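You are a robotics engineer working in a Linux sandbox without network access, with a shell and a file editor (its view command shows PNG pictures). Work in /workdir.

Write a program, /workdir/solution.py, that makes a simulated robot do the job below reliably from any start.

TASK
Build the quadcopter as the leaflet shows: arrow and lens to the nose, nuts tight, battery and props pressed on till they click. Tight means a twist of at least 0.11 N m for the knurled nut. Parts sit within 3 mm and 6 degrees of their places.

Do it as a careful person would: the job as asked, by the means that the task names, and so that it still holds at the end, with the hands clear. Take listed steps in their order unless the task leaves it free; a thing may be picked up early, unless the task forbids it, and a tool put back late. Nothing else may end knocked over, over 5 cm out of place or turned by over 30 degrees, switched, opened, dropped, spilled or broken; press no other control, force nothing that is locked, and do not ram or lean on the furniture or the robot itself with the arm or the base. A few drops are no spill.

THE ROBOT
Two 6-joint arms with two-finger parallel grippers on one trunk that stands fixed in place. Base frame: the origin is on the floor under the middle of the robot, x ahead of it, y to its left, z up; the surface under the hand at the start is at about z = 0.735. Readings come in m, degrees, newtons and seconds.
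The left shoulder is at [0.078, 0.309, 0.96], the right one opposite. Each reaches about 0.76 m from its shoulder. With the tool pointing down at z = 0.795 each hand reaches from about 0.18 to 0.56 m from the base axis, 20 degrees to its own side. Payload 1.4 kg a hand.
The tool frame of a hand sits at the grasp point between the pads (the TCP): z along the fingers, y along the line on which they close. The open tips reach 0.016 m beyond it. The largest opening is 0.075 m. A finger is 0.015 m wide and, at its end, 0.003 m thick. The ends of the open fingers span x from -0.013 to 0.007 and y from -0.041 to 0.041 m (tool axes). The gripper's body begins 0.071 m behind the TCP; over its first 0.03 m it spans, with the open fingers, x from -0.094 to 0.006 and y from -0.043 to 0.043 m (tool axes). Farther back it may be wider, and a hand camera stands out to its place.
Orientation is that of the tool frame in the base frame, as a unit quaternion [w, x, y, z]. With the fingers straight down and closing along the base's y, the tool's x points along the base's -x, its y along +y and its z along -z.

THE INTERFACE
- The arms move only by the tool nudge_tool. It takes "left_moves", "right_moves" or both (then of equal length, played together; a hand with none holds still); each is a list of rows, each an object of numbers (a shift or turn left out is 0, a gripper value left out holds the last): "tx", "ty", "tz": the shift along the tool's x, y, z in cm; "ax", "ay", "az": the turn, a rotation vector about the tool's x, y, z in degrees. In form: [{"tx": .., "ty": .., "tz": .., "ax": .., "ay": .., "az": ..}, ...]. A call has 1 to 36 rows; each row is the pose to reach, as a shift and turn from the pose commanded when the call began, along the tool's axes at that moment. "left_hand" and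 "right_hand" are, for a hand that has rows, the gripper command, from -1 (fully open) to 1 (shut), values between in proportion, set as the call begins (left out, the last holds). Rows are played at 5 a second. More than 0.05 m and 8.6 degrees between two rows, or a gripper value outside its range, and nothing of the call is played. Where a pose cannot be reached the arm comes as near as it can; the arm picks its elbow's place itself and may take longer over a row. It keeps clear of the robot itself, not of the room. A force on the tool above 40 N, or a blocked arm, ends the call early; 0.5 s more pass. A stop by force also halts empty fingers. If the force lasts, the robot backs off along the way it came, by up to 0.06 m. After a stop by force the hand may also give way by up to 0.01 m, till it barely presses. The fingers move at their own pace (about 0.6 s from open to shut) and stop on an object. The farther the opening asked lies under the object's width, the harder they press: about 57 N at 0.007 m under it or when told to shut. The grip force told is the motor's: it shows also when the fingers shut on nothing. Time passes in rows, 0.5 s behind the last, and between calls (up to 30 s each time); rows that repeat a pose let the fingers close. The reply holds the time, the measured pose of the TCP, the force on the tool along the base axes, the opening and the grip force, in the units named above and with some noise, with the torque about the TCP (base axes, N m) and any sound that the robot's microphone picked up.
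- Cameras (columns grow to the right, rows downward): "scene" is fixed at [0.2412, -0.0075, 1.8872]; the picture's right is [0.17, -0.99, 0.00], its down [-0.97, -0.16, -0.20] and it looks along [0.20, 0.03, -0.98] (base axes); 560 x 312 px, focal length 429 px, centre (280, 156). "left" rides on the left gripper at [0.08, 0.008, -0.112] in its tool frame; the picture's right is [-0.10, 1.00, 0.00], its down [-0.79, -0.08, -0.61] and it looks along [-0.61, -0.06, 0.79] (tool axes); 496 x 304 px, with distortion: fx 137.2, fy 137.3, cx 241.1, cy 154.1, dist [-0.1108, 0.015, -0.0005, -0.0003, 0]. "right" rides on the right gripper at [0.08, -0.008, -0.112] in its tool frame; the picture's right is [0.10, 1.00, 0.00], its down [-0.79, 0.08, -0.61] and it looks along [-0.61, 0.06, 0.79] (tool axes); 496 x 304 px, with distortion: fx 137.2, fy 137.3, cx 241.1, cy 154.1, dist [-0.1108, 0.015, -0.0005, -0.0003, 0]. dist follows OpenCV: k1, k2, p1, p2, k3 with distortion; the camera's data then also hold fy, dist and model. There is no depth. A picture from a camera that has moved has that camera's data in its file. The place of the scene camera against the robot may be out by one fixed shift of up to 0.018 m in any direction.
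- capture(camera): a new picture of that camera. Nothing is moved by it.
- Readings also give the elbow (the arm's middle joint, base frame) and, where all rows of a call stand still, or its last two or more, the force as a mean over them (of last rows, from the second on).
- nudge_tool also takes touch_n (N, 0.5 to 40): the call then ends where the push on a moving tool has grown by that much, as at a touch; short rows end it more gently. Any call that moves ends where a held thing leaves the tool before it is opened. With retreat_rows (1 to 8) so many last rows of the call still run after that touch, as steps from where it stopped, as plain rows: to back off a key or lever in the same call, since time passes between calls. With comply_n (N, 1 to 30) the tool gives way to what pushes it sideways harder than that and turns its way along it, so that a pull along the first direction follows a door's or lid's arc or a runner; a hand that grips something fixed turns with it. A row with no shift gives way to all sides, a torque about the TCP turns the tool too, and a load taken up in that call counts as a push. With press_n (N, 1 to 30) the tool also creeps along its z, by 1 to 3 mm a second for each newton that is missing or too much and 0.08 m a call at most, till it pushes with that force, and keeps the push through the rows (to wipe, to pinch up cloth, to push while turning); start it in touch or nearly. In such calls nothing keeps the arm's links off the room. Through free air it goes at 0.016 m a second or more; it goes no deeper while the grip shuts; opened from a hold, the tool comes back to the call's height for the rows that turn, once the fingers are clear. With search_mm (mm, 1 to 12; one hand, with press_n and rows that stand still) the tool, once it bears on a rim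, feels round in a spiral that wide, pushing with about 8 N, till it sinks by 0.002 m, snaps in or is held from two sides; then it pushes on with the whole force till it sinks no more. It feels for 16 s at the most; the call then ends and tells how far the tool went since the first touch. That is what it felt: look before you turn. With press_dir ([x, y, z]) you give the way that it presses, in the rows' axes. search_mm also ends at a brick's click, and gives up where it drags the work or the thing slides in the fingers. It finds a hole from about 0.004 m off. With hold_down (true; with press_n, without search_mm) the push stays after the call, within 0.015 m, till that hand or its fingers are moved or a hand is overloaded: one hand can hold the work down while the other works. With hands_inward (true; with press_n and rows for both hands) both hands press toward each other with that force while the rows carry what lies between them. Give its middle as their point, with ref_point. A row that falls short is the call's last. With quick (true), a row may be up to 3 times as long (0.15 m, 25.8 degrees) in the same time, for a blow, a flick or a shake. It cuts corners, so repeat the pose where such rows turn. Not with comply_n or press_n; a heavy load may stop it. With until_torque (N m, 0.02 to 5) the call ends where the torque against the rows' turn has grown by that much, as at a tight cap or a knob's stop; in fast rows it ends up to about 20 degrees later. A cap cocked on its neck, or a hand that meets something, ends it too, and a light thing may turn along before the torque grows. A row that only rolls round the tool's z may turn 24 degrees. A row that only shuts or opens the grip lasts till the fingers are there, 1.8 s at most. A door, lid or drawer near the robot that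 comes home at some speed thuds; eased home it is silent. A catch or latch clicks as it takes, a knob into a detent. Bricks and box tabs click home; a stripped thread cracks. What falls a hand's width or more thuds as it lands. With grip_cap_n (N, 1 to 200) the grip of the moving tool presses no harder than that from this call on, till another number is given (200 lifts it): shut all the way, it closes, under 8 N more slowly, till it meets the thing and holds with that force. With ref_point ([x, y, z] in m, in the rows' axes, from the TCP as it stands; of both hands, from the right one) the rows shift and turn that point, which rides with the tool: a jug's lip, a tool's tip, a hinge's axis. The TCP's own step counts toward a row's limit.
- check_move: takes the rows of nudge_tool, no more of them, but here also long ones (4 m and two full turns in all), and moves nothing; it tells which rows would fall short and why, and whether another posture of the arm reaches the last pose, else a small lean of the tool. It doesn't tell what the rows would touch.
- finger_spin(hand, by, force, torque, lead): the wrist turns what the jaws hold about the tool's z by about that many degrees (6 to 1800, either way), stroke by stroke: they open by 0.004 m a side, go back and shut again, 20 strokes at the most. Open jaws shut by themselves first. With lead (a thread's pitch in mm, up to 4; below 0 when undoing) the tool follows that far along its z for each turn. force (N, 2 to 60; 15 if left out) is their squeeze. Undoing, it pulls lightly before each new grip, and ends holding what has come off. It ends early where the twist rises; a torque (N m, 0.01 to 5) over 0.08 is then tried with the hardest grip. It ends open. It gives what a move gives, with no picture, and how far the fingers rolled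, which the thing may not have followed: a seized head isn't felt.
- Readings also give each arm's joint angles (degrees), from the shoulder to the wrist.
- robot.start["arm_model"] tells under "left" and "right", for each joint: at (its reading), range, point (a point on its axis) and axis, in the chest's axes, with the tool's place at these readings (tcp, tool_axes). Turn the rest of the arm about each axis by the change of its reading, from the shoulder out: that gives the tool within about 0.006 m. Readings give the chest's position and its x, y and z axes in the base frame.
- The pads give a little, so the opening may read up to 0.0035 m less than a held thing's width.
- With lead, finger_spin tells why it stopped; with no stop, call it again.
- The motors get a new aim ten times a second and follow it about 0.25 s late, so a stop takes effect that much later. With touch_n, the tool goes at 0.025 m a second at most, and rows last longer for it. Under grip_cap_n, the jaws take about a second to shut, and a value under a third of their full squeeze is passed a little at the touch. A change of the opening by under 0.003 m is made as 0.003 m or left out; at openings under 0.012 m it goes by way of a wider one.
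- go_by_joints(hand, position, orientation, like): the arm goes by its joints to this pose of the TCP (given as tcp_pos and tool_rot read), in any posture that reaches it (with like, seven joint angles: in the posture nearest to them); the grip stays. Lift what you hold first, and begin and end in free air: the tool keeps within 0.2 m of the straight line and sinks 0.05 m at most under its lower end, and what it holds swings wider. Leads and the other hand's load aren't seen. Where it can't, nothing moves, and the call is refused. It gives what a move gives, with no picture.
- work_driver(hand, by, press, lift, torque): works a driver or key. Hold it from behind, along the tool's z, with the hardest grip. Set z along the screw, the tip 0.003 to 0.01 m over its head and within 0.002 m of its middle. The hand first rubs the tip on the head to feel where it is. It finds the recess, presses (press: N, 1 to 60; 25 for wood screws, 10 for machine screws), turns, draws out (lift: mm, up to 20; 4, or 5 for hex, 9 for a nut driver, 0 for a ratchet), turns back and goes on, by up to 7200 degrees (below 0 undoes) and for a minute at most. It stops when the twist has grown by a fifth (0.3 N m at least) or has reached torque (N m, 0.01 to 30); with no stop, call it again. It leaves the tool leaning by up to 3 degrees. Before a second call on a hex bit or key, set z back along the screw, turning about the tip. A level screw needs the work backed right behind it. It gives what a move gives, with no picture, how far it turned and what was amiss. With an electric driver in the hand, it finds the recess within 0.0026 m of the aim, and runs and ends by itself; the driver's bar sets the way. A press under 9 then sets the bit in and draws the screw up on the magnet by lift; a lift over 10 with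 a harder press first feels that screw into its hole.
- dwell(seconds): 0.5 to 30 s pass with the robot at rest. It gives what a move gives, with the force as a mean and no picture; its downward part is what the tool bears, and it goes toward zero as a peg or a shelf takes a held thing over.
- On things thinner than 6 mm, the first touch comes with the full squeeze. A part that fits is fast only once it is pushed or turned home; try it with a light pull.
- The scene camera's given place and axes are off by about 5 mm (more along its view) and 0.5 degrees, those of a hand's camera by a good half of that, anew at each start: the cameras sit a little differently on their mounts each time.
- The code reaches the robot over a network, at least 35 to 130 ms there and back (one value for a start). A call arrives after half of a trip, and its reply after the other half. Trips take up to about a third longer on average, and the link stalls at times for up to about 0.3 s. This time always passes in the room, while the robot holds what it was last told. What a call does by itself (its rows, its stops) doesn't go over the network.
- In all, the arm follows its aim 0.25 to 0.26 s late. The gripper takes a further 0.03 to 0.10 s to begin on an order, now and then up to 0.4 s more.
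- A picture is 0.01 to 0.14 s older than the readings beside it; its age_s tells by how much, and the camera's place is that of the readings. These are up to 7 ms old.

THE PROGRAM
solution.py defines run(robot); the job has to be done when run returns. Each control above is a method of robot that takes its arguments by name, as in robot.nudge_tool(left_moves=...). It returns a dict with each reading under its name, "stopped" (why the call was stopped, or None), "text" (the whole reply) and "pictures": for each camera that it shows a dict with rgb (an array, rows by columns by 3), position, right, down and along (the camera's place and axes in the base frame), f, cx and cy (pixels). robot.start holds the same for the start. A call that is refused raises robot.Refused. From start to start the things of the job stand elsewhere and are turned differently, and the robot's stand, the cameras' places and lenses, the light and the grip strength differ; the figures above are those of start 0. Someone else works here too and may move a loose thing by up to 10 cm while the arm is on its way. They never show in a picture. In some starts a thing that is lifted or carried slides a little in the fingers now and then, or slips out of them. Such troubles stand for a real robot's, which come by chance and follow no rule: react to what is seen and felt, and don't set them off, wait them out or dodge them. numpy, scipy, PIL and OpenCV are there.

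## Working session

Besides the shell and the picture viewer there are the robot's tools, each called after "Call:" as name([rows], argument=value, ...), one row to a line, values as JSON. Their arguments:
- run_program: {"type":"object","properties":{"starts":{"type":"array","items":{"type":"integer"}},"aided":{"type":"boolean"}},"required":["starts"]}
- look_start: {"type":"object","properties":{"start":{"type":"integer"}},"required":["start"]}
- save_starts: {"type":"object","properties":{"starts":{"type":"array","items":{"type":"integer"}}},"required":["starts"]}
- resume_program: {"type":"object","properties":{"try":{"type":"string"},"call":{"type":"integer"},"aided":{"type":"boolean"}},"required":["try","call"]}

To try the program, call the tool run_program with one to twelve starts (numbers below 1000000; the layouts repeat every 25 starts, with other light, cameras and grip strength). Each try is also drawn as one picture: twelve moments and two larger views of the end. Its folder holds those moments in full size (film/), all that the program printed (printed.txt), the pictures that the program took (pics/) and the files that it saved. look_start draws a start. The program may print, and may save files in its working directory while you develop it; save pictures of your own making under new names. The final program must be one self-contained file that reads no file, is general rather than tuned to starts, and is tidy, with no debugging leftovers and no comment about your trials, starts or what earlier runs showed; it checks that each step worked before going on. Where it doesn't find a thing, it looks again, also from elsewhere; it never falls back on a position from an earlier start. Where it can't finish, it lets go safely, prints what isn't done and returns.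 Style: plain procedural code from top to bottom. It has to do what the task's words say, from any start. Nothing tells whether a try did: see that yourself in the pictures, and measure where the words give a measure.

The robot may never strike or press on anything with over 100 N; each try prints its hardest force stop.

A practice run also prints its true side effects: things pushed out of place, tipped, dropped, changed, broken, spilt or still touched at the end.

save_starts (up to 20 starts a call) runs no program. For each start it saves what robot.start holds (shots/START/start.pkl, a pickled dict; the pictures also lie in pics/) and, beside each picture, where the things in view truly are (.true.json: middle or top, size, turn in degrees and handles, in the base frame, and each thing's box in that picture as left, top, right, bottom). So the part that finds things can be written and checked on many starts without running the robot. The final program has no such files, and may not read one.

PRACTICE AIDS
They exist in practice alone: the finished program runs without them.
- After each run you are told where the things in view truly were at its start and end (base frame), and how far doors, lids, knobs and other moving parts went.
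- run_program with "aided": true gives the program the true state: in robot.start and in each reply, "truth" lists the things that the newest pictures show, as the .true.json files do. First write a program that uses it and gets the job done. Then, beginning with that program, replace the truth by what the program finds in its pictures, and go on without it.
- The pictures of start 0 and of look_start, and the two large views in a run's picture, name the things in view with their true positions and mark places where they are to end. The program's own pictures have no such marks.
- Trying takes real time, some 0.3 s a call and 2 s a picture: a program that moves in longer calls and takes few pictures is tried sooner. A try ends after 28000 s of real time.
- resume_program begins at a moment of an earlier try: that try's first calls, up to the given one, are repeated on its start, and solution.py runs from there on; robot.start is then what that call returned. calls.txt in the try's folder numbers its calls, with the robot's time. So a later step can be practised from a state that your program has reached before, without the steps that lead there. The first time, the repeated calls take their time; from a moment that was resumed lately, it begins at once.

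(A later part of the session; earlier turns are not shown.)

```bash
cd /workdir; cat src/n_fix.py src/o_job.py
```

```text
def press(name, forces):
    """Pushes a held part straight down, harder each time, till it clicks, and eases off."""
    hand, clicks = THINGS[name]['hand'], WORLD['clicks']
    arm = ARMS[hand]
    for force in forces:
        between = (readings_for(hand, goal_of(name) @ inverse(THINGS[name]['T'])) + arm['q']) / 2
        command = between + SLACK + pushing(hand, carry(tool_pose(hand), PAD[None])[0], -force * UP)
        played = play(hand, list(np.linspace(arm['command'], command, 5)[1:]) + [command] * 2)
        miss = twist_between(goal_of(name), place_of(name))
        print('  pressed', force, miss * TW, felt_force(hand), arm['opening'] / MM)
        if WORLD['clicks'] > clicks or not played or np.hypot(*miss[:2]) > 0.015 or not is_held(name):
            break
    for rows in (5, 3):
        play(hand, np.linspace(arm['command'], arm['q'] + SLACK, rows)[1:])
    print('  eased', twist_between(goal_of(name), place_of(name)) * TW, felt_force(hand))


# ---------------------------------------------------------------- screwing a nut down

NUT_WIDTH, NUT_TRAVEL, FIRM_TWIST = 0.0165, 2100, 0.15


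def best_swing(name):
    """A hand, and its tool poses for the widest clockwise swing round a nut that stands on its stud."""
    maps, options = terrain([name]), []
    centres = pose(goal_of(name)[:3, 3], turn(2, np.arange(180, -181, -5.0)))
    for tilt in range(0, 61, 5):
        R = turn(1, -tilt) @ DOWN
        grasp = pose(-R @ PAD, R)
        tools = centres @ shifted(grasp, (0.0035 - carry(grasp, TIP_CORNERS)[:, 2].min()) * UP)
        free = headroom(maps, tools, NUT_WIDTH, 1) > -0.001
        for hand in SIDE:
            q = readings_for(hand, tools)
            good = np.r_[False, free & (spare(q) > 5) & (q[:, 2] > 42), False]
            for first, end in np.nonzero(np.diff(good))[0].reshape(-1, 2):
                if end - first > 5:
                    options.append((560 / (end - first - 1) + 0.5 * tilt, hand, tools[first:end]))
    return min(options, key=lambda option: option[0], default=(0, None, None))[1:]


def nearest_row(hand, tools):
    return int(np.einsum('nij,ij->n', tools[:, :3, :3], tool_pose(hand)[:3, :3]).argmax())


def swing(hand, tools, opening, every, **options):
    """Sets the jaws and swings along tool poses from the nearest one on, by every so many; gives the degrees turned."""
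    first, last = nearest_row(hand, tools), len(tools) - 1
    rows = np.linspace(first, last, 2 + int((last - first) / every))[1:].round().astype(int)
    commands = commands_along(hand, [readings_for(hand, T) for T in tools[rows]])[0]
    play(hand, commands, **{hand + '_hand': grip_value(opening)}, **options)
    return 5 * (nearest_row(hand, tools) - first)


def reach_round(name):
    """Puts open jaws round a nut on its stud, ready for a stroke; gives the hand and the stroke's tool poses."""
    hand, tools = best_swing(name)
    if hand is None or not travel(hand, above(hand, tools[0], 0.035), **{hand + '_hand': grip_value(0.024)}):
        return None, None
    centre = goal_of(name)[:3, 3]
    fits = look(hand)['fits']
    tools = shifted(tools, goal_of(name)[:3, 3] - centre)
    descend(hand, tools[0], 0.03, 0.001)
    print('round', hand, len(tools) * 5 - 5, 180 - lean(tools[0]), twist_between(tools[0], tool_pose(hand)) * TW, fits['board'])
    return hand, tools


def screw_down(name):
    """Spins a nut down with a light grip, then turns it with the hardest one till it resists at two headings.

    Tells whether it is tight; a nut that is not on its stud counts as lost.
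    """
    thing, (hand, tools) = THINGS[name], reach_round(name)
    if hand is None:
        return False
    back, resisted, missed, most = shifted(tools[::-1], 0.001 * UP), 0, 0, max(thing['turned'], NUT_TRAVEL) + 1000
    for _ in range(100):
        if thing['turned'] < NUT_TRAVEL - 5 * len(tools):
            turned, stop = swing(hand, tools, NUT_WIDTH - 0.003, 3.4, quick=True), 0
        else:
            set_jaws(hand, 0)
            turned = swing(hand, tools, 0, 1.4, until_torque=FIRM_TWIST)
            stop = 'torque' in WORLD['stopped']
            resisted = (resisted + 1 if turned < 40 else 1) * stop
        gripped = WORLD['reading'][hand + '_grip_force'] > 4 and ARMS[hand]['opening'] > 0.011
        thing['turned'] += turned * gripped
        missed = 0 if gripped else missed + 1
        report(name, hand, thing['turned'])
        if resisted > 1 or missed > 2 or thing['turned'] > most:
            break
        if stop and nearest_row(hand, tools) < 10:
            swing(hand, back[::-1][:min(17, len(tools) * 2 // 3)], 0.024, 3.4, quick=True)
        else:
            swing(hand, back, 0.024, 3.4, quick=True)
    set_jaws(hand, 0.024)
    follow(hand, rising(hand, ARMS[hand]['q'], 0.045, 8))
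    jostle(0.7, 1.5)
    put(name, goal_of(name), spreads((1, 1, 2), .3))
    is_seated(name, look(hand))
    thing['known'] = thing['turned'] > 360
    return resisted > 1 and missed == 0


# ---------------------------------------------------------------- the job

def is_seated(name, view):
    """Whether the view shows the part in its seat."""
    count, share, _ = view['fits'].get(name, (0, 0, 0))
    miss = twist_between(goal_of(name), THINGS[name]['T'])
    print('seated?', count, share, miss * TW)
    miss[5] *= SEATS[THINGS[name]['kind']][1] > 15
    return share > 0.45 and np.linalg.norm(miss[:3]) < 0.0026 and np.linalg.norm(miss[3:]) < np.radians(5)


def note_fitted(name, fast=True):
    """Takes a part to be in its seat from now on."""
    thing = THINGS[name]
    carrier = carrier_of(thing['kind'], thing['seat'])
    A = thing_slopes(name) - lever(THINGS[carrier]['T'][:3, 3], thing['T'][:3, 3]) @ thing_slopes(carrier)
    learn(A[:5], twist_between(thing['T'], goal_of(name))[:5], spreads((.4, .4, .3), .5)[:5])
    thing.update(placed=True, fast=fast)


def fasten(name):
    """Brings a held part into its seat and makes it fast there; if that works, it is noted as fitted."""
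    thing, clicks = THINGS[name], WORLD['clicks']
    kind = thing['kind']
    if not insert(name):
        return
    slide_down(name, 0 if kind in CLIPPED or kind == 'nut' else 4)
    if is_held(name) and kind in CLIPPED and WORLD['clicks'] == clicks:
        press(name, (10, 16, 21, 26, 31, 36))
    elif is_held(name) and kind != 'nut' and height_over(name, goal_of(name)) > 0.002:
        press(name, (6,))
    if not is_held(name):
        return
    hand = let_go(name)
    jostle(0.4, 0.5)
    if kind == 'nut':
        thing['turned'] = 0
        tight = screw_down(name) or thing['known'] and screw_down(name)
        if thing['known']:
            note_fitted(name, tight)
    elif is_seated(name, look(hand)) and kind not in CLIPPED or kind in CLIPPED and WORLD['clicks'] > clicks:
        note_fitted(name)


def fit(name, aside=False):
    """Takes a part and fits it to a seat, or only sets it aside; tells whether that has been done."""
    thing, anew, looked_again = THINGS[name], False, False
    for attempt in range(12):
        if not thing['known'] and not find_again(name):
            break
        move = plan(name, aside or anew and bool(thing['hand']))
        for skew in (25, -25, 38, -38):
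            if move is None and not thing['hand']:
                move = plan(name, True, skew)
        if move is None:
            print('NOPLAN', name, thing['hand'])
            if thing['hand']:
                put_down_anywhere(name)
            elif looked_again:
                break
            else:
                thing['known'], looked_again = False, True
            continue
        print('PLAN', name, move['hand'], move['seat'] is not None and move['seat'][:2, 3] / MM, move['steps'] + move['skew'] * 100, move['cost'], move['width'] / MM,
              180 - lean(place_of(name) @ move['grasp']), 180 - lean(move['to'] @ move['grasp']))
        anew, thing['seat'] = False, move['seat']
        if not thing['hand'] and not take(name, move):
            continue
        if move['seat'] is None:
            set_down(name, move['to'])
            if aside and not thing['hand'] and name not in in_the_way():
                return True
        else:
            fasten(name)
            if thing['placed']:
                return True
            anew = True
    if thing['hand']:
        put_down_anywhere(name)
    return False


def put_down_anywhere(name):
    """Sets a held part down on the nearest free ground, turned as it is."""
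    hand, T, maps = THINGS[name]['hand'], place_of(name), terrain()
    T = shifted(T, -carry(T, SKIN[THINGS[name]['kind']])[:, 2].min() * UP)
    steps = np.mgrid[-0.3:0.3:0.02, -0.4:0.4:0.02, 0:1].reshape(3, -1).T
    for step in steps[np.argsort(np.linalg.norm(steps, axis=1))]:
        there = shifted(T, step)
        tool, under = there @ inverse(THINGS[name]['T']), height_at(maps[8], carry(there, SKIN[THINGS[name]['kind']]))
        if not under.any() and spare(readings_for(hand, tool)) > 3 and headroom(maps, tool, THINGS[name]['width']) > -0.01:
            return set_down(name, there)


def in_the_way():
    """The loose parts that lie where the motor arms come to be."""
    return [name for name, thing in THINGS.items() if thing['known'] and not thing['placed']
            and height_at(FROM_SITE, carry(thing['T'], SKIN[thing['kind']])).min() < 14]


STEPS = ['arm'] * 4 + ['clamp', 'driver', 'camera', 'autopilot', 'deck'] + ['nut'] * 4 + ['battery'] + [
    'green prop', 'orange prop'] * 2


def build():
    """Goes through the leaflet's steps in their order, as long as each one works."""
    for kind in STEPS[sum(thing['placed'] for thing in THINGS.values()) - 1:]:
        name = min((name for name, thing in THINGS.items() if thing['kind'] == kind and not thing['placed']),
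                   key=lambda name: name not in in_the_way())
        mark(name)
        for other in in_the_way() if kind == 'arm' else []:
            if other != name:
                fit(other, aside=True)
        if not fit(name):
            return


def run(robot):
    if not resumed(robot):
        begin_belief(robot.start)
        begin_arms(robot)
        if not find_board():
            print('Not done: the project board was not found, so nothing was built.')
            return
        find_parts(survey())
        print('missing', [name for name, thing in THINGS.items() if not thing['known']])
        for name, thing in THINGS.items():
            if not thing['known']:
                find_again(name)
    build()
    mark('end')
    for hand in SIDE:
        travel(hand, PARKED)
    undone = [name for name, thing in THINGS.items() if name != 'frame' and not thing.get('fast')]
    print('Not done: ' + ', '.join(undone) + '.' if undone else 'The quadcopter is built.')
```

```bash
cd /workdir; cat src/a_math.py src/c_parts.py src/f_belief.py
```

```text
import copy

import cv2
import numpy as np
from scipy import fft
from scipy.optimize import linprog
from scipy.spatial.transform import Rotation

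# ---------------------------------------------------------------- poses

MM = 0.001
UP = np.array([0.0, 0.0, 1.0])


def unit(v):
    v = np.asarray(v, float)
    return v / (np.linalg.norm(v, axis=-1, keepdims=True) + 1e-12)


def turn(axis, degrees):
    """Rotation matrices about a coordinate axis (0, 1 or 2)."""
    a = np.radians(np.asarray(degrees, float))
    R = np.zeros(a.shape + (3, 3))
    i, j = (axis + 1) % 3, (axis + 2) % 3
    R[..., axis, axis] = 1
    R[..., i, i] = R[..., j, j] = np.cos(a)
    R[..., j, i] = np.sin(a)
    R[..., i, j] = -np.sin(a)
    return R


def pose(p=(0, 0, 0), R=np.eye(3)):
    p, R = np.asarray(p, float), np.asarray(R, float)
    T = np.zeros(np.broadcast_shapes(p.shape[:-1], R.shape[:-2]) + (4, 4))
    T[..., :3, :3], T[..., :3, 3], T[..., 3, 3] = R, p, 1
    return T


def inverse(T):
    R = np.swapaxes(T[..., :3, :3], -1, -2)
    return pose(-(R @ T[..., :3, 3:])[..., 0], R)


def carry(T, points):
    """Points (n, 3) moved by one pose or by a stack of poses."""
    return points @ np.swapaxes(T[..., :3, :3], -1, -2) + T[..., None, :3, 3]


def shifted(T, step):
    return pose(T[..., :3, 3] + step, T[..., :3, :3])


def nudged(T, twist):
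    """T shifted and turned about its own origin, both in the outer axes."""
    return pose(T[:3, 3] + twist[:3], Rotation.from_rotvec(twist[3:]).as_matrix() @ T[:3, :3])


def twist_between(A, B):
    return np.r_[B[:3, 3] - A[:3, 3], Rotation.from_matrix(B[:3, :3] @ A[:3, :3].T).as_rotvec()]


def gap_between(A, B):
    """Distance in mm and angle in degrees."""
    twist = twist_between(A, B)
    return np.linalg.norm(twist[:3]) / MM, np.degrees(np.linalg.norm(twist[3:]))


def heading(v):
    return np.degrees(np.arctan2(v[..., 1], v[..., 0]))


def lean(T):
    return np.degrees(np.arccos(np.clip(T[..., 2, 2], -1, 1)))


# ---------------------------------------------------------------- the kit, measured in mm

QUARTERS = [pose(R=turn(2, a)) for a in (0, 90, 180, 270)]
STUD, POST, MOTOR = 29, 15.25, 95
STUD_TOP, POST_TOP, SHAFT_TOP = 49.5, 30.5, 34
ARM_LENGTH, HOLE_PITCH = 93.35, 19.43


def bevelled(colour, x, y, height, c):
    wide = mirrored([(-x, y - c), (c - x, y), (x - c, y), (x, y - c)])
    narrow = mirrored([(c - x, y - c - .01), (c - x + .01, y - c), (x - c - .01, y - c), (x - c, y - c - .01)])
    return [loft(colour, narrow, 0, wide, c), slab(colour, wide, c, height - c),
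            loft(colour, wide, height - c, narrow, height)]


def board_solids():
    """The project board; its frame has the origin under the quadcopter's middle, x to the tail and z up."""
    solids = [slab('mat', oblong(-213.3, 173.3, -448, 448), -1, 0),
              slab('wood', oblong(-213.3, 173.3, -448, 448), -12, -1)]
    solids += [rod('cork', MOTOR, MOTOR, 12.5, 0, 3, at=Q) for Q in QUARTERS]
    return solids + [slab('dark', oblong(x - 20, x + 20, 180, 220), 0, 5.5) for x in (-45, 40)]


def frame_solids():
    mast = pose((58.4, 0, 10.4), turn(1, 28))
    solids = [slab('dark', mirrored([(-44, 20), (-37, 37), (37, 37), (44, 18)]), 0, 3),
              slab('dark', mirrored([(43.99, 18), (67, 11.7)]), 0, 3),
              slab('dark', mirrored([(-77, 11), (-70, 17), (-43.99, 20)]), 0, 3),
              slab('purple', oblong(53, 63.8, -6.7, 6.7), 3, 10.4),
              rod('dark', 0, 0, 1.5, 0, 31.7, at=mast), rod('red', 0, 0, 5.6, 31.7, 48.2, at=mast)]
    solids += [slab('grey', oblong(*tab), 0, 4.5) for tab in
               ((-15, 15, 37.6, 47.4), (-15, 15, -47.4, -37.6), (67.5, 76.7, -12, 12), (-86.7, -77.5, -12, 12))]
    for Q in QUARTERS:
        solids += [slab('purple', oblong(10.7, 12.8, -12.8, 12.8), 3, 9.3, pose((-59, 0, 0)) @ Q),
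                   rod('silver', STUD, STUD, 2.4, 3, STUD_TOP, at=Q), rod('silver', POST, POST, 1.5, 3, POST_TOP, at=Q)]
    return solids


def arm_solids():
    return [slab('dark', mirrored([(-28.6, 5), (-25, 8), (71.6, 8)]), 0, 5),
            slab('dark', mirrored([(71.59, 8), (86.7, 14), (ARM_LENGTH, 14)]), 0, 5),
            rod('dark', ARM_LENGTH, 0, 14, 0, 9.6), rod('purple', ARM_LENGTH, 0, 13.8, 9.6, 23.3),
            rod('silver', ARM_LENGTH, 0, 2.5, 23.3, SHAFT_TOP - 3)]


def clamp_solids():
    solids = [slab('silver', oblong(-23, 23, -23, 23), 0, 3), rod('dark', 0, 0, 3.8, 3, 3.05)]
    for Q in QUARTERS:
        solids += [slab('silver', [(13.5, 22.99), (22.99, 13.5), (35.5, 26), (35.5, 35.5), (26, 35.5)], 0, 3, Q),
                   rod('dark', STUD, STUD, 2.55, 3, 3.05, at=Q), rod('dark', POST, POST, 1.8, 3, 3.05, at=Q)]
    return solids


def circuit_solids(colour, half):
    return [slab(colour, oblong(-half, half, -half, half), 2.7, 4.5)] + [
        rod('white', POST, POST, 3.5, z0, z1, at=Q) for Q in QUARTERS for z0, z1 in ((0, 2.7), (4.5, 8))]


def deck_solids():
    solids = [slab('dark', mirrored(half), 26, 29) for half in (
        [(-16.01, 22), (16.01, 22)], [(-40, 19), (-36, 36), (-23, 36), (-16, 22)],
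        [(16, 22), (23, 36), (36, 36), (44, 16)], [(-70, 13), (-39.99, 19)])]
    solids += [rod('purple', STUD, STUD, 5, 0, 26, at=Q) for Q in QUARTERS]
    for Q in QUARTERS[::2]:
        solids += [slab('purple', oblong(-13.9, 13.9, 16.8, 19), 29, 38, Q),
                   slab('purple', oblong(37, 39.3, -9.6, 9.6), 29, 33.8, Q)]
    return solids


def prop_solids(colour, pitch):
    return [rod('dark', 0, 0, 7.2, 0, 12.5), rod('dark', 0, 0, 7.2, 12.5, 17, 5.9), rod('dark', 0, 0, 5.9, 17, 20, 2.2)
            ] + [slab(colour, ring(0, 0, 1) * [31.3, 6.8], -.6, .6, Q @ pose((31.9, 0, 4.9), turn(0, pitch)))
                 for Q in QUARTERS[::2]]


def finger_solids(opening):
    sections = [(16, -4.5, 5.8, .6, 3.2), (0, -13.5, 7.4, -.6, 4.4), (-20, -24, 10.6, -1.1, 6), (-40, -38, 8, .1, 17.5)]
    solids = [slab('hand', oblong(-94, 14, -55, 55), -150, -56)]
    for s in (1, -1):
        outlines = [(oblong(x0, x1, *sorted(s * (opening / MM / 2 + y) for y in ys)), z) for z, x0, x1, *ys in sections]
        solids += [loft('dark', *outlines[i + 1], *outlines[i]) for i in range(2)]
        solids += [loft('hand', *outlines[3], *outlines[2]), loft(
            'hand', oblong(-50, 10, *sorted(s * (opening / MM / 2 + y) for y in (0, 29))), -60, *outlines[3])]
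    return solids


SHAPES = {kind: make_shape(solids) for kind, solids in {
    'board': board_solids(),
    'table': [slab('wood', oblong(-230, 400, -600, 600), -40, -12)],
    'frame': frame_solids(),
    'arm': arm_solids(),
    'clamp': clamp_solids(),
    'driver': circuit_solids('blue', 22) + [slab('dark', oblong(-10.7, 10.7, -10.7, 10.7), 4.5, 7.1)],
    'camera': bevelled('yellow', 10, 10, 23, 1.5) + [rod('dark', 0, 0, 5.8, 10, 21, at=pose((0, 0, 15), turn(1, -90)))],
    'autopilot': circuit_solids('red', 20.5) + [
        slab('dark', oblong(5.5, 14.3, -5.4, 5.4), 4.5, 6), slab('white', oblong(-2.01, 2.9, -3.1, 3.1), 4.5, 4.6),
        slab('white', mirrored([(-12.4, .05), (-2, 8.3)]), 4.5, 4.6)],
    'deck': deck_solids(),
    'nut': [rod('brass', 0, 0, 8.25, 0, 11), rod('brass', 0, 0, 8.25, 11, 12, 7.25), rod('dark', 0, 0, 2.6, 12, 12.05)],
    'battery': bevelled('teal', 36, 16, 28, 3),
    'green prop': prop_solids('green', -17.7),
    'orange prop': prop_solids('orange', 17.7)}.items()}
# ---------------------------------------------------------------- what is believed, and how surely

# One Kalman filter holds the robot's place against the board, each arm's reading errors and every part's pose.
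KIT = {'frame': 1, 'arm': 4, 'clamp': 1, 'driver': 1, 'camera': 1, 'autopilot': 1, 'deck': 1, 'nut': 4, 'battery': 1,
       'green prop': 2, 'orange prop': 2}
OFFSET, DRIFT, SAG, MOUNT, SWELL, PER_ARM = 0, 6, 12, 18, 24, 25
UNKNOWNS = 6 + 2 * PER_ARM + 6 * sum(KIT.values())
DRIFT_SPREAD = np.array([.2, .2, .2, .3, .3, .3])
WORLD, ARMS, THINGS = {}, {}, {}


def spreads(mm, degrees):
    return np.r_[np.broadcast_to(mm, 3) * MM, np.radians(np.broadcast_to(degrees, 3))]


def begin_belief(start):
    """Sets up the filter; the board is first taken to lie straight ahead."""
    WORLD.update(stand=pose((-0.53, 0, -0.747)), board=np.eye(4), reading=start, views=[], clicks=0)
    first = [spreads((100, 100, 3), (.3, .3, 1.5))]
    for i, hand in enumerate(SIDE):
        ARMS[hand] = {'slot': 6 + PER_ARM * i, 'errors': np.zeros(PER_ARM), 'q': read_angles(hand, start),
                      'opening': start[hand + '_opening']}
        given = inverse(tool_at(hand, ARMS[hand]['q'])) @ make_view(start['pictures'][hand])['T']
        ARMS[hand].update(given_mount=given, mount=given)
        first += [[1.5, 1.5, 1.5, 2, 2.5, 4], DRIFT_SPREAD, [0, .15, .15, .6, .6, 1], spreads(3, .5), [.25]]
    THINGS.clear()
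    for kind, count in KIT.items():
        for i in range(count):
            THINGS[kind if count == 1 else f'{kind} {i + 1}'] = {
                'kind': kind, 'slot': 6 + 2 * PER_ARM + 6 * len(THINGS), 'T': np.eye(4), 'hand': None,
                'known': False, 'placed': False}
    WORLD['spread'] = np.diag(np.concatenate(first + [np.zeros(6 * len(THINGS))]) ** 2)


def read_angles(hand, reading):
    turned = tool_at(hand, np.array(reading[hand + '_joint angles'])[JOINTS])[:3, :3]
    return joints_for(hand, pose(reading[hand + '_tcp_pos'], turned))


def angle_errors(hand, q):
    e = ARMS[hand]['errors']
    return e[OFFSET:DRIFT] + e[DRIFT:SAG] + e[SAG:MOUNT] * weight_torques(hand, q)


def tool_pose(hand, q=None):
    """Where the tool truly is in the board's frame when the joints read q."""
    q = ARMS[hand]['q'] if q is None else np.asarray(q)
    return WORLD['stand'] @ tool_at(hand, q + angle_errors(hand, q.reshape(-1, 6).mean(0)))


def readings_for(hand, T):
    """What the joints read when the tool truly is at T; for a stack of poses, roughly."""
    q = joints_for(hand, inverse(WORLD['stand']) @ T)
    if q.ndim > 1:
        return q - angle_errors(hand, np.array([0, 55, 80, 20, 90, 0.0]))
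    return q - angle_errors(hand, q - angle_errors(hand, q))


def place_of(name):
    thing = THINGS[name]
    return tool_pose(thing['hand']) @ thing['T'] if thing['hand'] else thing['T']


def held_by(hand):
    return next((name for name, thing in THINGS.items() if thing['hand'] == hand), None)


def lever(origin, point):
    L = np.eye(6)
    L[:3, 3:] = np.cross(np.eye(3), point - origin).T
    return L


def both(R):
    return np.kron(np.eye(2), R)


def tool_slopes(hand, point):
    """How a point that rides with the tool shifts and turns with each unknown."""
    stand, q, slot = WORLD['stand'], ARMS[hand]['q'], ARMS[hand]['slot']
    J = both(stand[:3, :3]) @ joint_slopes(hand, q + angle_errors(hand, q), (point - stand[:3, 3]) @ stand[:3, :3])
    A = np.zeros((6, UNKNOWNS))
    A[:, :6] = lever(np.zeros(3), point)
    A[:, slot:slot + MOUNT] = np.c_[J, J, J * weight_torques(hand, q)]
    return A


def camera_slopes(hand, point):
    tool, slot = tool_pose(hand), ARMS[hand]['slot'] + MOUNT
    A = tool_slopes(hand, point)
    A[:, slot:slot + 6] = lever((tool @ ARMS[hand]['mount'])[:3, 3], point) @ both(tool[:3, :3])
    return A


def thing_slopes(name):
    hand, slot = THINGS[name]['hand'], THINGS[name]['slot']
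    A = tool_slopes(hand, place_of(name)[:3, 3]) if hand else np.zeros((6, UNKNOWNS))
    A[:, slot:slot + 6] = both(tool_pose(hand)[:3, :3]) if hand else np.eye(6)
    return A


def correct(step):
    WORLD['stand'] = nudged(np.eye(4), step[:6]) @ WORLD['stand']
    for arm in ARMS.values():
        own = step[arm['slot']:arm['slot'] + PER_ARM]
        arm['errors'] = arm['errors'] + own
        arm['mount'] = nudged(arm['mount'], own[MOUNT:SWELL])
    for thing in THINGS.values():
        thing['T'] = nudged(thing['T'], step[thing['slot']:thing['slot'] + 6])


def learn(A, surprise, spread):
    """Takes in that A times the unknowns' errors is the surprise, give or take the spread."""
    P = WORLD['spread']
    gain = np.linalg.solve(A @ P @ A.T + np.diag(np.square(spread)), A @ P).T
    P = P - gain @ A @ P
    WORLD['spread'] = (P + P.T) / 2
    correct(gain @ surprise)


def loosen(slot, spread):
    i = slot + np.arange(len(spread))
    WORLD['spread'][i, i] += np.square(spread)


def loosen_about(name, point, spread):
    """Makes a thing's pose less sure by shifts, and by turns about a point; all in the frame that it rides with."""
    slot, L = THINGS[name]['slot'], lever(point, THINGS[name]['T'][:3, 3])
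    WORLD['spread'][slot:slot + 6, slot:slot + 6] += L @ np.diag(np.square(spread)) @ L.T


def jostle(mm, degrees):
    """All that is fitted may have shifted and turned in the jig together, and each part a little on its own."""
    A = np.zeros((UNKNOWNS, 6))
    for thing in THINGS.values():
        if thing['placed']:
            A[thing['slot']:thing['slot'] + 6] = lever(np.zeros(3), thing['T'][:3, 3])
            loosen(thing['slot'], spreads((.05, .05, .02), (.02, .02, .2)))
    A *= spreads((mm, mm, 0), (0, 0, degrees))
    WORLD['spread'] += A @ A.T


def put(name, T, spread):
    """Forgets all about a thing's pose and takes it to be T in the board's frame."""
    thing, P = THINGS[name], WORLD['spread']
    thing.update(T=T, hand=None, known=True, seen=True)
    P[thing['slot']:thing['slot'] + 6] = P[:, thing['slot']:thing['slot'] + 6] = 0
    loosen(thing['slot'], spread)


def hand_over(name, hand):
    """From now on the thing rides with that hand, or with none."""
    thing, T, A = THINGS[name], place_of(name), thing_slopes(name)
    if hand:
        tool = tool_pose(hand)
        T, A = inverse(tool) @ T, both(tool[:3, :3].T) @ (A - tool_slopes(hand, T[:3, 3]))
    F = np.eye(UNKNOWNS)
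    F[thing['slot']:thing['slot'] + 6] = A
    WORLD['spread'] = F @ WORLD['spread'] @ F.T
    thing.update(T=T, hand=hand)


def note_motion(hand, q):
    """Play in the gears makes the readings' errors wander as the joints turn."""
    arm = ARMS[hand]
    travel = abs(q - arm['q'])
    keep = np.exp(-(travel + 0.15 * travel.sum()) / 25)
    i = arm['slot'] + DRIFT + np.arange(6)
    WORLD['spread'][i] *= keep[:, None]
    WORLD['spread'][:, i] *= keep
    loosen(i[0], DRIFT_SPREAD * np.sqrt(1 - keep ** 2))
    arm['errors'][DRIFT:SAG] *= keep
    arm['q'] = q


def note_reading(reading):
    WORLD['reading'] = reading
    WORLD['clicks'] += any(sound in str(reading.get('heard')) for sound in ('snap', 'click'))
    for hand, arm in ARMS.items():
        note_motion(hand, read_angles(hand, reading))
        arm['opening'] = reading[hand + '_opening']
```

```bash
cd /workdir; cat src/l_plan.py src/h_room.py
```

```text
# ---------------------------------------------------------------- planning how to take a part and where to put it

def spun(p, degrees):
    return pose(R=turn(2, degrees)) @ pose(np.array(p) * MM)


def placed(p, degrees=0):
    return pose(np.array(p) * MM, turn(2, degrees))


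# Ways to hold each kind: the middle between the pads (they close along its y), the width there, how far from that
# middle the fingertips may go sideways, down and up (mm), and a cost.
PROP_HOLDS = ([(placed((0, 0, 8.5), a), 14.4, (6.6, -7, 10), abs(a) / 200) for a in range(-45, 46, 15)]
              + [(placed((0, 0, 11), a), 14.4, (6.6, low, 8), cost) for a in range(60, 121, 15)
                 for low, cost in ((-3.4, .4), (-2, 1.5))]
              + [(placed((0, 0, 4), a), 14.4, (6.6, -3, 2.5), 1.5) for a in (-30, 0, 30)]
              + [(pose((0, 0, 10 * MM), turn(0, 90)), 20, (30, -6.6, 6.6), 1)])
HOLDS = {
    'arm': [(placed((x, 0, 2.5)), 16, (30, -2, 2.5), abs(x - 25) / 100) for x in (-18, -3, 12, 25, 40, 55)]
    + [(placed((ARM_LENGTH, 0, 16), a), 28, (13, -8.5, 14), 2.5) for a in range(0, 180, 15)],
    'clamp': [(spun((x, 0, 1.5), a), width, (30, low, 2), cost + (low > -2) * .2) for low in (-1, -3.5)
              for x, width, cost, turns in [(36, 13.4, .3, range(45, 360, 90))] + [(x, 46, 0, (0, 90)) for x in (-8, 0, 8)]
              for a in turns],
    'driver': [(spun((x, 0, 3.6), a), 44, (30, -3, 4), abs(x) / 100) for x in range(-12, 13, 6) for a in (0, 90)],
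    'camera': [(placed((0, 0, 15.5)), 20, (12, -7, 7), 0), (placed((-5.5, 0, 15.5), 90), 31, (9, -7, 7), .5)],
    'autopilot': [(spun((x, 0, 3.6), a), 41, (30, -3, 4), abs(x) / 100) for x in range(-12, 13, 6) for a in (0, 90)],
    'deck': [(placed((x, 0, 27.5)), 44, (30, -9, 9), abs(x) / 100) for x in (-6, 0, 6)]
    + [(placed((x, y, 27.5), 90), 19, (7, -9, 9), 2.5) for x in (-29, 29) for y in (-37, -34, 34, 37)],
    'nut': [(placed((0, 0, z), a), 16.5, (7.6, low, 11 - z), cost) for a in range(0, 180, 15)
            for z, low, cost in ((7.5, -6, 0), (9, -3, 1))]
    + [(pose((0, 0, 6 * MM), turn(0, 90)), 12, (7, -7, 7), 1)],
    'battery': [(placed((x, 0, 20)), 32, (30, -8, 7), (x / 25) ** 2) for x in (-27, -18, -9, 0, 9, 18, 27)],
    'green prop': PROP_HOLDS, 'orange prop': PROP_HOLDS}
# Where each kind belongs, by what steps it may be turned there, and how high above that it is still free (mm).
SEATS = {
    'arm': ([spun((STUD * 2 ** .5, 0, 3), a) for a in (45, -45, 135, -135)], 360, STUD_TOP - 3),
    'clamp': ([placed((0, 0, 8))], 90, STUD_TOP - 8),
    'driver': ([placed((0, 0, 11))], 90, POST_TOP - 11),
    'camera': ([placed((-59, 0, 3))], 360, 6.3),
    'autopilot': ([placed((0, 0, 19))], 360, POST_TOP - 19),
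    'deck': ([placed((0, 0, 11))], 360, STUD_TOP - 11),
    'nut': ([spun((STUD, STUD, 40), a) for a in (0, -90, 90, 180)], 15, STUD_TOP - 40),
    'battery': ([placed((0, 0, 40))], 180, 9),
    'green prop': ([spun((MOTOR * 2 ** .5, 0, 27.2), a) for a in (45, -135)], 15, SHAFT_TOP - 27.2),
    'orange prop': ([spun((MOTOR * 2 ** .5, 0, 27.2), a) for a in (-45, 135)], 15, SHAFT_TOP - 27.2)}
CARRIERS = {**dict.fromkeys(KIT, 'frame'), 'battery': 'deck', 'green prop': 'arm', 'orange prop': 'arm'}
CLIPPED = ('battery', 'green prop', 'orange prop')
TIP_CORNERS = np.array([[-4.5, 0, 16], [5.8, 0, 16]]) * MM
GRASPS = {}


def site_distances():
    """For each cell of the table: how many mm it lies from where the frame and the motor arms come to be."""
    free = np.ones(MAP_SIZE, np.uint8)
    for kind, T in [('frame', np.eye(4))] + [('arm', seat) for seat in SEATS['arm'][0]]:
        free[top_heights(SHAPES[kind], T)[0]] = 0
    return cv2.distanceTransform(free, cv2.DIST_L2, 5)


FROM_SITE = site_distances()


def grasps_for(kind):
    """Tool poses in the part's frame at which the fingers meet it only with their pads; their widths and costs."""
    if kind not in GRASPS:
        found = []
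        R = np.concatenate([turn(1, np.arange(-180, 180, 5)) @ turn(2, roll) @ DOWN for roll in (0, 180)])
        for middle, width, limits, cost in HOLDS[kind]:
            (sideways, low, high), ahead, p = np.array(limits) * MM, R[:, :, 2], -R @ PAD
            tips, way = carry(pose(p, R), TIP_CORNERS), np.sign(ahead[:, :1].round(2))
            p[:, 0] -= way[:, 0] * ((tips[..., 0] * way).max(1) - sideways).clip(0)
            p[:, 2] += np.where(ahead[:, 2] < 0.2, (low - tips[..., 2].min(1)).clip(0), (high - tips[..., 2].max(1)).clip(None, 0))
            G = middle @ pose(p, R)
            x, y, z = np.moveaxis(carry(inverse(G), SKIN[kind]) / MM, -1, 0)
            back, front, thick = (np.interp(z, FINGER_LEVELS, v) for v in FINGER_SIZES)
            beside = abs(y) - width / 2
            met = (x > back - 1) & (x < front + 1) & (z < 17) & ((beside > 0.9) & (beside < 6 + thick) | (z < -58))
            found += [(T, width * MM, cost) for T in G[~met.any(1)]]
        GRASPS[kind] = [np.array(column) for column in zip(*found)]
    return GRASPS[kind]


def carrier_of(kind, seat):
    """The fitted part that bears a seat."""
    return min((name for name, thing in THINGS.items() if thing['placed'] and thing['kind'] == CARRIERS[kind]),
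               key=lambda name: np.linalg.norm((THINGS[name]['seat'] - seat)[:2, 3]), default='frame')


def seat_now(kind, seat):
    """Where a seat of the leaflet is at present, since the frame has play in its jig."""
    carrier = THINGS[carrier_of(kind, seat)]
    return carrier['T'] @ inverse(carrier['seat']) @ seat


def free_seats(kind):
    """The poses in which one more part of a kind may end, and their costs: far ones first, props along their arms."""
    seats, step, _ = SEATS[kind]
    taken = [thing['seat'][:3, 3] for thing in THINGS.values() if thing['kind'] == kind and thing['placed']]
    options = [(seat, a) for seat in seats if not any(np.allclose(seat[:3, 3], p) for p in taken)
               for a in range(0, 360, step)]
    return ([seat @ placed((0, 0, 0), a) for seat, a in options],
            [0.3 * abs(np.sin(np.radians(a))) * ('prop' in kind) + 0.4 * (seat[0, 3] < -0.02) * (len(seats) > 1)
             for seat, a in options])


def free_spots(name, maps):
    """Level places on the board to set a part down; the poses in which it is let go, and which place each leads to."""
    kind, rng = THINGS[name]['kind'], np.random.default_rng(0)
    edge = cv2.dilate(((heights([name]) < 0) | (FROM_SITE < 24)).astype(np.uint8), np.ones((9, 9)))
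    ground = np.mgrid[-0.19:0.15:0.02, -0.4:0.41:0.02, 0:1].reshape(3, -1).T
    ground = ground[height_at(maps[16], ground) == 0]
    upright = lean(place_of(name)) < 40
    rests, releases, leads_to = [], [], []
    for lying in LYING[kind][:1 if upright else 3]:
        poses = pose(ground[rng.integers(len(ground), size=4000)], turn(2, rng.uniform(0, 360, 4000))) @ lying
        points = carry(poses, SKIN[kind][::7])
        poses = poses[((height_at(maps[8], points) <= 0) & (height_at(edge, points) == 0)).all(1)]
        from_robot = abs(carry(inverse(WORLD['stand']), poses[:, :3, 3]) - [0.3, 0, 0])
        poses = poses[np.argsort(from_robot[:, 0] + 0.7 * from_robot[:, 1] + rng.uniform(0, 0.25, len(poses)))]
        poses = poses[:400 if upright else 130]
        for tip in (0,) if upright else (0, -14, 14, -26, 26):
            tipped = poses @ pose(R=turn(0, tip))
            lowest = carry(tipped[:1], SKIN[kind])[..., 2].min(initial=1)
            releases += [(T, abs(tip) / 40) for T in shifted(tipped, -lowest * UP)]
            leads_to += range(len(rests), len(rests) + len(poses))
        rests += list(poses)
    return releases, leads_to, rests


def reach_costs(hand, tools, rise, care=0.3, push=0.0):
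    """For tool poses: what it costs to work there and that much higher; endless where the arm cannot.

    A stretched elbow is unsteady and a slanted hand is weak, which counts as the work needs care or a push.
    """
    costs, slant = np.full(tools.shape[:-2], np.inf), 180 - lean(tools)
    camera_height = tools[..., 2, :] @ np.r_[0.082, 0, -0.114, 1]
    some = (slant < 62) & (camera_height > 0.022) & wrist_over_table(tools)
    q = readings_for(hand, tools[some])
    room, stretch = spare(q), np.clip((85 - q[:, 2]) / 50, 0, 1)
    room[room > 3] = np.minimum(room[room > 3], spare(readings_for(hand, shifted(tools[some][room > 3], rise * UP))))
    cost = (slant[some] / 60) ** 2 * (0.6 + push) + 3 / np.maximum(room, 3) + care * stretch ** 2
    costs[some] = np.where(room > 3, cost, np.inf)
    return costs


def room_costs(maps, tools, widths, putting):
    """What it costs that the open hand comes close to other things, or would be held up some mm short by them."""
    costs = np.full(len(tools), np.inf)
    tight = 3 if putting else 1.2
    for mm, gap, short, cost in ((1, 4, 3.5, 4), (1, 5, tight, 1.2), (2, 6, tight, .5), (2, 8, .6, .2), (4, 10, .6, 0)):
        costs[headroom(maps, tools, widths + (min(gap, 5) if putting else gap) * MM, mm) > -short * MM] = cost
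    return costs


def skewed(tools, degrees):
    """Tool poses turned about the upright line through their pads."""
    pads = carry(tools, PAD[None])[..., 0, :]
    return pose(pads, turn(2, degrees)) @ pose(-pads) @ tools


def skew_width(width, degrees):
    """The opening that a part needs when it lies askew between the fingers."""
    a = np.radians(abs(degrees))
    return np.minimum(width / np.cos(a) + 0.03 * np.tan(a), OPEN - 0.005)


def plan(name, aside=False, skew=0):
    """The first move of the cheapest way to get a part to a seat, setting it down between if need be or if told to.

    With a skew the jaws meet the part turned by so many degrees, and bring it round as they shut.
    """
    kind, holder = THINGS[name]['kind'], THINGS[name]['hand']
    maps, (ideals, seat_costs) = terrain([name]), free_seats(kind)
    seats = np.array([seat_now(kind, seat) for seat in ideals])
    G, widths, own_costs = grasps_for(kind)
    if holder:
        G, widths = np.r_[G, [inverse(THINGS[name]['T'])]], np.r_[widths, THINGS[name]['width']]
        own_costs = np.r_[own_costs, 0]
    places, extras, leads_to = np.r_[[place_of(name)], seats], np.r_[np.inf, seat_costs], list(range(len(seats) + 1))
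    rise, push = (SEATS[kind][2] + 8) * MM, 3.0 * (kind in CLIPPED)
    costs = np.array([np.r_[reach_costs(hand, places[:1, None] @ G, 0.02),
                            reach_costs(hand, seats[:, None] @ G, rise, 1.5, push)] for hand in SIDE])
    for p, T in enumerate(places):
        some = np.nonzero(np.isfinite(costs[:, p]).any(0))[0]
        costs[:, p, some] += room_costs(maps, T @ G[some], widths[some], p > 0) + own_costs[some] * (1 if p else 0.3)
    if skew:
        picks = skewed(places[0] @ G, skew)
        room = room_costs(terrain(), picks, skew_width(widths, skew), False)
        costs[:, 0] = [reach_costs(hand, picks, 0.02) + room + own_costs for hand in SIDE]
    if holder:
        costs[:, 0] = np.inf
        costs[list(SIDE).index(holder), 0, -1] = 0
    ends, checked, best = costs, len(places), None
    for steps in (1, 2, 3):
        if steps == 2:
            releases, rest_numbers, rests = free_spots(name, maps)
            if not rests:
                break
            leads_to += [len(places) + len(releases) + i for i in rest_numbers + list(range(len(rests)))]
            places = np.r_[places, [T for T, _ in releases], rests]
            extras = np.r_[extras, [cost for _, cost in releases], np.full(len(rests), np.inf)]
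        useful = np.nonzero(np.isfinite(ends).any((0, 1)) | (steps == 3) & (np.arange(len(G)) % 2 == 0))[0]
        if not len(useful):
            continue
        more = [[reach_costs(hand, some[:, None] @ G[useful], 0.02) + 0.3 * own_costs[useful] for hand in SIDE]
                for some in np.array_split(places[checked:], 30)]
        costs, seen = np.concatenate([ends[..., useful]] + more, 1, dtype=np.float32), set()
        for _ in range(150):
            moves, worth = cheapest_moves(costs, extras, np.array(leads_to), checked, steps, aside)
            visits = {(p, g) for _, g, *pair in moves for p in pair if p >= checked} - seen
            if not visits:
                break
            for p, _ in visits:
                some = np.nonzero(np.isfinite(costs[:, p]).any(0))[0]
                costs[:, p, some] += room_costs(maps, places[p] @ G[useful[some]], widths[useful[some]], False)
                seen |= {(p, g) for g in some}
        if moves and not visits and (best is None or worth < best['cost']):
            h, g, _, p = moves[0]
            best = {'cost': worth, 'hand': list(SIDE)[h], 'grasp': G[useful[g]], 'width': widths[useful[g]],
                    'to': places[p], 'seat': ideals[p - 1] if p < checked else None, 'steps': len(moves),
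                    'skew': skew}
        if best and best['cost'] < steps + 1.9:
            break
    return best


def cheapest_moves(costs, extras, leads_to, seat_count, steps, aside):
    """At most so many moves (hand, grasp, from, to) that lead from place 0 to a seat, and their whole cost."""
    still = np.where((np.arange(len(extras)) < seat_count), 0, np.inf)
    tables = []
    for step in range(steps):
        putting = costs + (extras + still[leads_to]).astype(np.float32)[:, None]
        putting[:, :seat_count * (aside and step == steps - 1)] = np.inf
        whole = 1 + costs + putting.min(1, keepdims=True)
        tables.append((whole, putting))
        still = np.r_[still[:seat_count], whole.min((0, 2))[seat_count:]]
    moves, p, worth = [], 0, whole[:, 0].min()
    for whole, putting in tables[::-1]:
        if np.isfinite(worth) and not 0 < p < seat_count:
            h, g = np.unravel_index(whole[:, p].argmin(), whole[:, p].shape)
            moves.append((h, g, p, putting[h, :, g].argmin()))
            p = leads_to[moves[-1][3]]
    return moves, worth
# ---------------------------------------------------------------- heights of all that stands on the table

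MAP_CORNER, MAP_SIZE = np.array([-0.5, -0.75]), (900, 1500)
TABLE_TOP = -0.012
STAND = np.array([-0.14, 0.2, 0.009])


def top_heights(shape, T):
    """The cells (1 mm) that a shape covers, and the height of its top there."""
    corners = carry(T, shape['points'])[:, :2]
    low = np.maximum(((corners.min(0) - MAP_CORNER) / MM).astype(int) - 1, 0)
    high = np.minimum(((corners.max(0) - MAP_CORNER) / MM).astype(int) + 3, MAP_SIZE)
    cells = np.mgrid[low[0]:max(high[0], low[0] + 1), low[1]:max(high[1], low[1] + 1)].reshape(2, -1).T
    eye = np.r_[corners.mean(0), 8.0]
    rays = unit(np.c_[MAP_CORNER + cells * MM, np.full(len(cells), 0.02)] - eye)
    depth, met = cast([(shape, T)], eye, rays)[:2]
    met = (met == 0) & (cells < MAP_SIZE).all(1)
    return tuple(cells[met].T), eye[2] + rays[met, 2] * depth[met]


def bare_heights():
    """The table with the board, its pads, stand and pegs, the leaflet, the shelves and the robot's own platform."""
    x, y = MAP_CORNER[:, None, None] + np.mgrid[:MAP_SIZE[0], :MAP_SIZE[1]] * MM
    H = np.where((x > -0.2133) & (x < 0.1733) & (abs(y) < 0.448), 0, TABLE_TOP).astype(np.float32)
    H[np.hypot(abs(x) - MOTOR * MM, abs(y) - MOTOR * MM) < 0.0125] = 0.003
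    H[(abs(abs(x + 0.0025) - 0.0425) < 0.02) & (abs(y - 0.2) < 0.02)] = 0.0055
    H[np.hypot(x - STAND[0], y - STAND[1]) < 0.012] = STAND[2]
    for px, py in [(-175 + 46 * i, -355) for i in range(4)] + [(a, b) for a in (-100, -160) for b in (-172, -232)]:
        H[np.hypot(x - px * MM, y - py * MM) < 0.0025] = 0.004
    H = np.where(abs(y) < 0.225, np.maximum(H, (x - 0.212) * 2.2), H)
    H[y > 0.65] = 0.6
    H[x < WORLD['stand'][0, 3] + 0.175] = 0.15
    return H.astype(np.float32)


def heights(without=()):
    if 'bare' not in WORLD:
        WORLD['bare'] = bare_heights()
    H = WORLD['bare'].copy()
    for name, thing in THINGS.items():
        if thing['known'] and not thing['hand'] and name not in without:
            if 'tops' not in thing or np.greater(gap_between(thing['tops'][0], thing['T']), 0.4).any():
                thing['tops'] = (thing['T'],) + top_heights(SHAPES[thing['kind']], thing['T'])
            _, cells, top = thing['tops']
            H[cells] = np.maximum(H[cells], top)
    return H


def height_at(H, points):
    cells = np.rint((points[..., :2] - MAP_CORNER) / MM).astype(np.int32)
    return H[cells[..., 0].clip(0, MAP_SIZE[0] - 1), cells[..., 1].clip(0, MAP_SIZE[1] - 1)]


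def widened(H, mm):
    """The heights with everything grown sideways by about that much."""
    square = int(round(mm * 0.45))
    H = cv2.dilate(H, np.ones((2 * square + 1, 2 * square + 1), np.uint8))
    return cv2.dilate(H, cv2.getStructuringElement(cv2.MORPH_CROSS, (3, 3)), iterations=mm - square)


def terrain(without=()):
    H = heights(without)
    return {mm: widened(H, mm) for mm in (1, 2, 4, 8, 16)}


FINGER_LEVELS = [-60, -40, -20, 0, 16]
FINGER_SIZES = [-50, -38, -24, -13.5, -5], [10, 10, 10, 7.4, 5.8], [27, 16, 6.5, 4.4, 3.2]


def finger_points():
    """Points over the skin of the finger at positive y, with the jaws shut."""
    points = []
    for z in np.r_[16:-20:-3.0, -20:-61:-4.0]:
        x0, x1, thick = (np.interp(z, FINGER_LEVELS, v) for v in FINGER_SIZES)
        points += [(x, thick, z) for x in np.linspace(x0, x1, 2 + int((x1 - x0) / 4))]
        points += [(x, y, z) for x in (x0, x1) for y in np.arange(0, thick - 1, 3)]
    return np.array(points) * MM


def body_points():
    """Points over the gripper's body, the wrist and the camera on its stalk."""
    box = [(x, y, z) for x in np.linspace(-94, 10, 9) for y in np.linspace(-46, 46, 8) for z in (-68, -84, -101)
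           if z == -68 or x in (-94, 10) or abs(y) == 46]
    wrist = [(x, y, z) for x, y in ring(-44, 0, 36, 12) for z in (-120, -150, -180, -205)]
    ball = unit(np.mgrid[-1:2, -1:2, -1:2].reshape(3, -1).T) * 17
    camera = np.r_[ball + [82, 8, -114], ball + [82, -8, -114], np.linspace([10, 0, -106], [70, 0, -112], 6)]
    return np.r_[box, wrist, camera] * MM


FINGER_POINTS, BODY_POINTS = finger_points(), body_points()


def headroom(maps, T, opening, finger_mm=2, body_mm=8):
    """How far the hand at each tool pose could sink, keeping these distances sideways; for the body, also downward."""
    finger = FINGER_POINTS + np.multiply.outer(opening, [[0, 0.5, 0]])
    fingers, body = carry(T, np.concatenate([finger, finger * [1, -1, 1]], -2)), carry(T, BODY_POINTS)
    return np.minimum((fingers[..., 2] - height_at(maps[finger_mm], fingers)).min(-1),
                      (body[..., 2] - height_at(maps[body_mm], body)).min(-1) - 0.6 * body_mm * MM)


def wrist_over_table(T):
    """Whether the forearm's end keeps away from the shelves beside the table at each tool pose."""
    return abs(T[..., 1, :] @ [-0.044, 0, -0.24, 1]) < 0.55


def skin_points(shape, spacing=0.003):
    """Points along all edges of a shape."""
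    A, B = shape['points'][shape['edges'][:, 0]], shape['points'][shape['edges'][:, 1]]
    points = np.concatenate([np.linspace(a, b, 2 + int(np.linalg.norm(b - a) / spacing)) for a, b in zip(A, B)])
    return points[np.unique(np.rint(points / spacing * 3), axis=0, return_index=True)[1]]


SKIN = {kind: skin_points(SHAPES[kind]) for kind in KIT}
WEIGHT_AT = {kind: SHAPES[kind]['middle'] * [0, 0, 0.9] + [0.066 * (kind == 'arm'), 0, 0] for kind in KIT}


def rested(kind, T, H=None):
    """The pose near T in which a part lies at rest on the heights H, or on level ground."""
    for _ in range(4):
        points, centre = carry(T, SKIN[kind]), T[:3, 3] + T[:3, :3] @ WEIGHT_AT[kind]
        arms, ground = points - centre, 0 if H is None else height_at(H, points)
        rise = np.c_[np.ones(len(points)), arms[:, 1], -arms[:, 0]]
        sink, *tilt = linprog([1, 0, 0], -rise, points[:, 2] - ground, bounds=[(-1, 1), (-.12, .12), (-.12, .12)]).x
        step = np.r_[0, 0, sink, tilt, 0]
        T = nudged(T, lever(centre, T[:3, 3]) @ step)
        if np.abs(tilt).max() < 0.01:
            break
    return T
```

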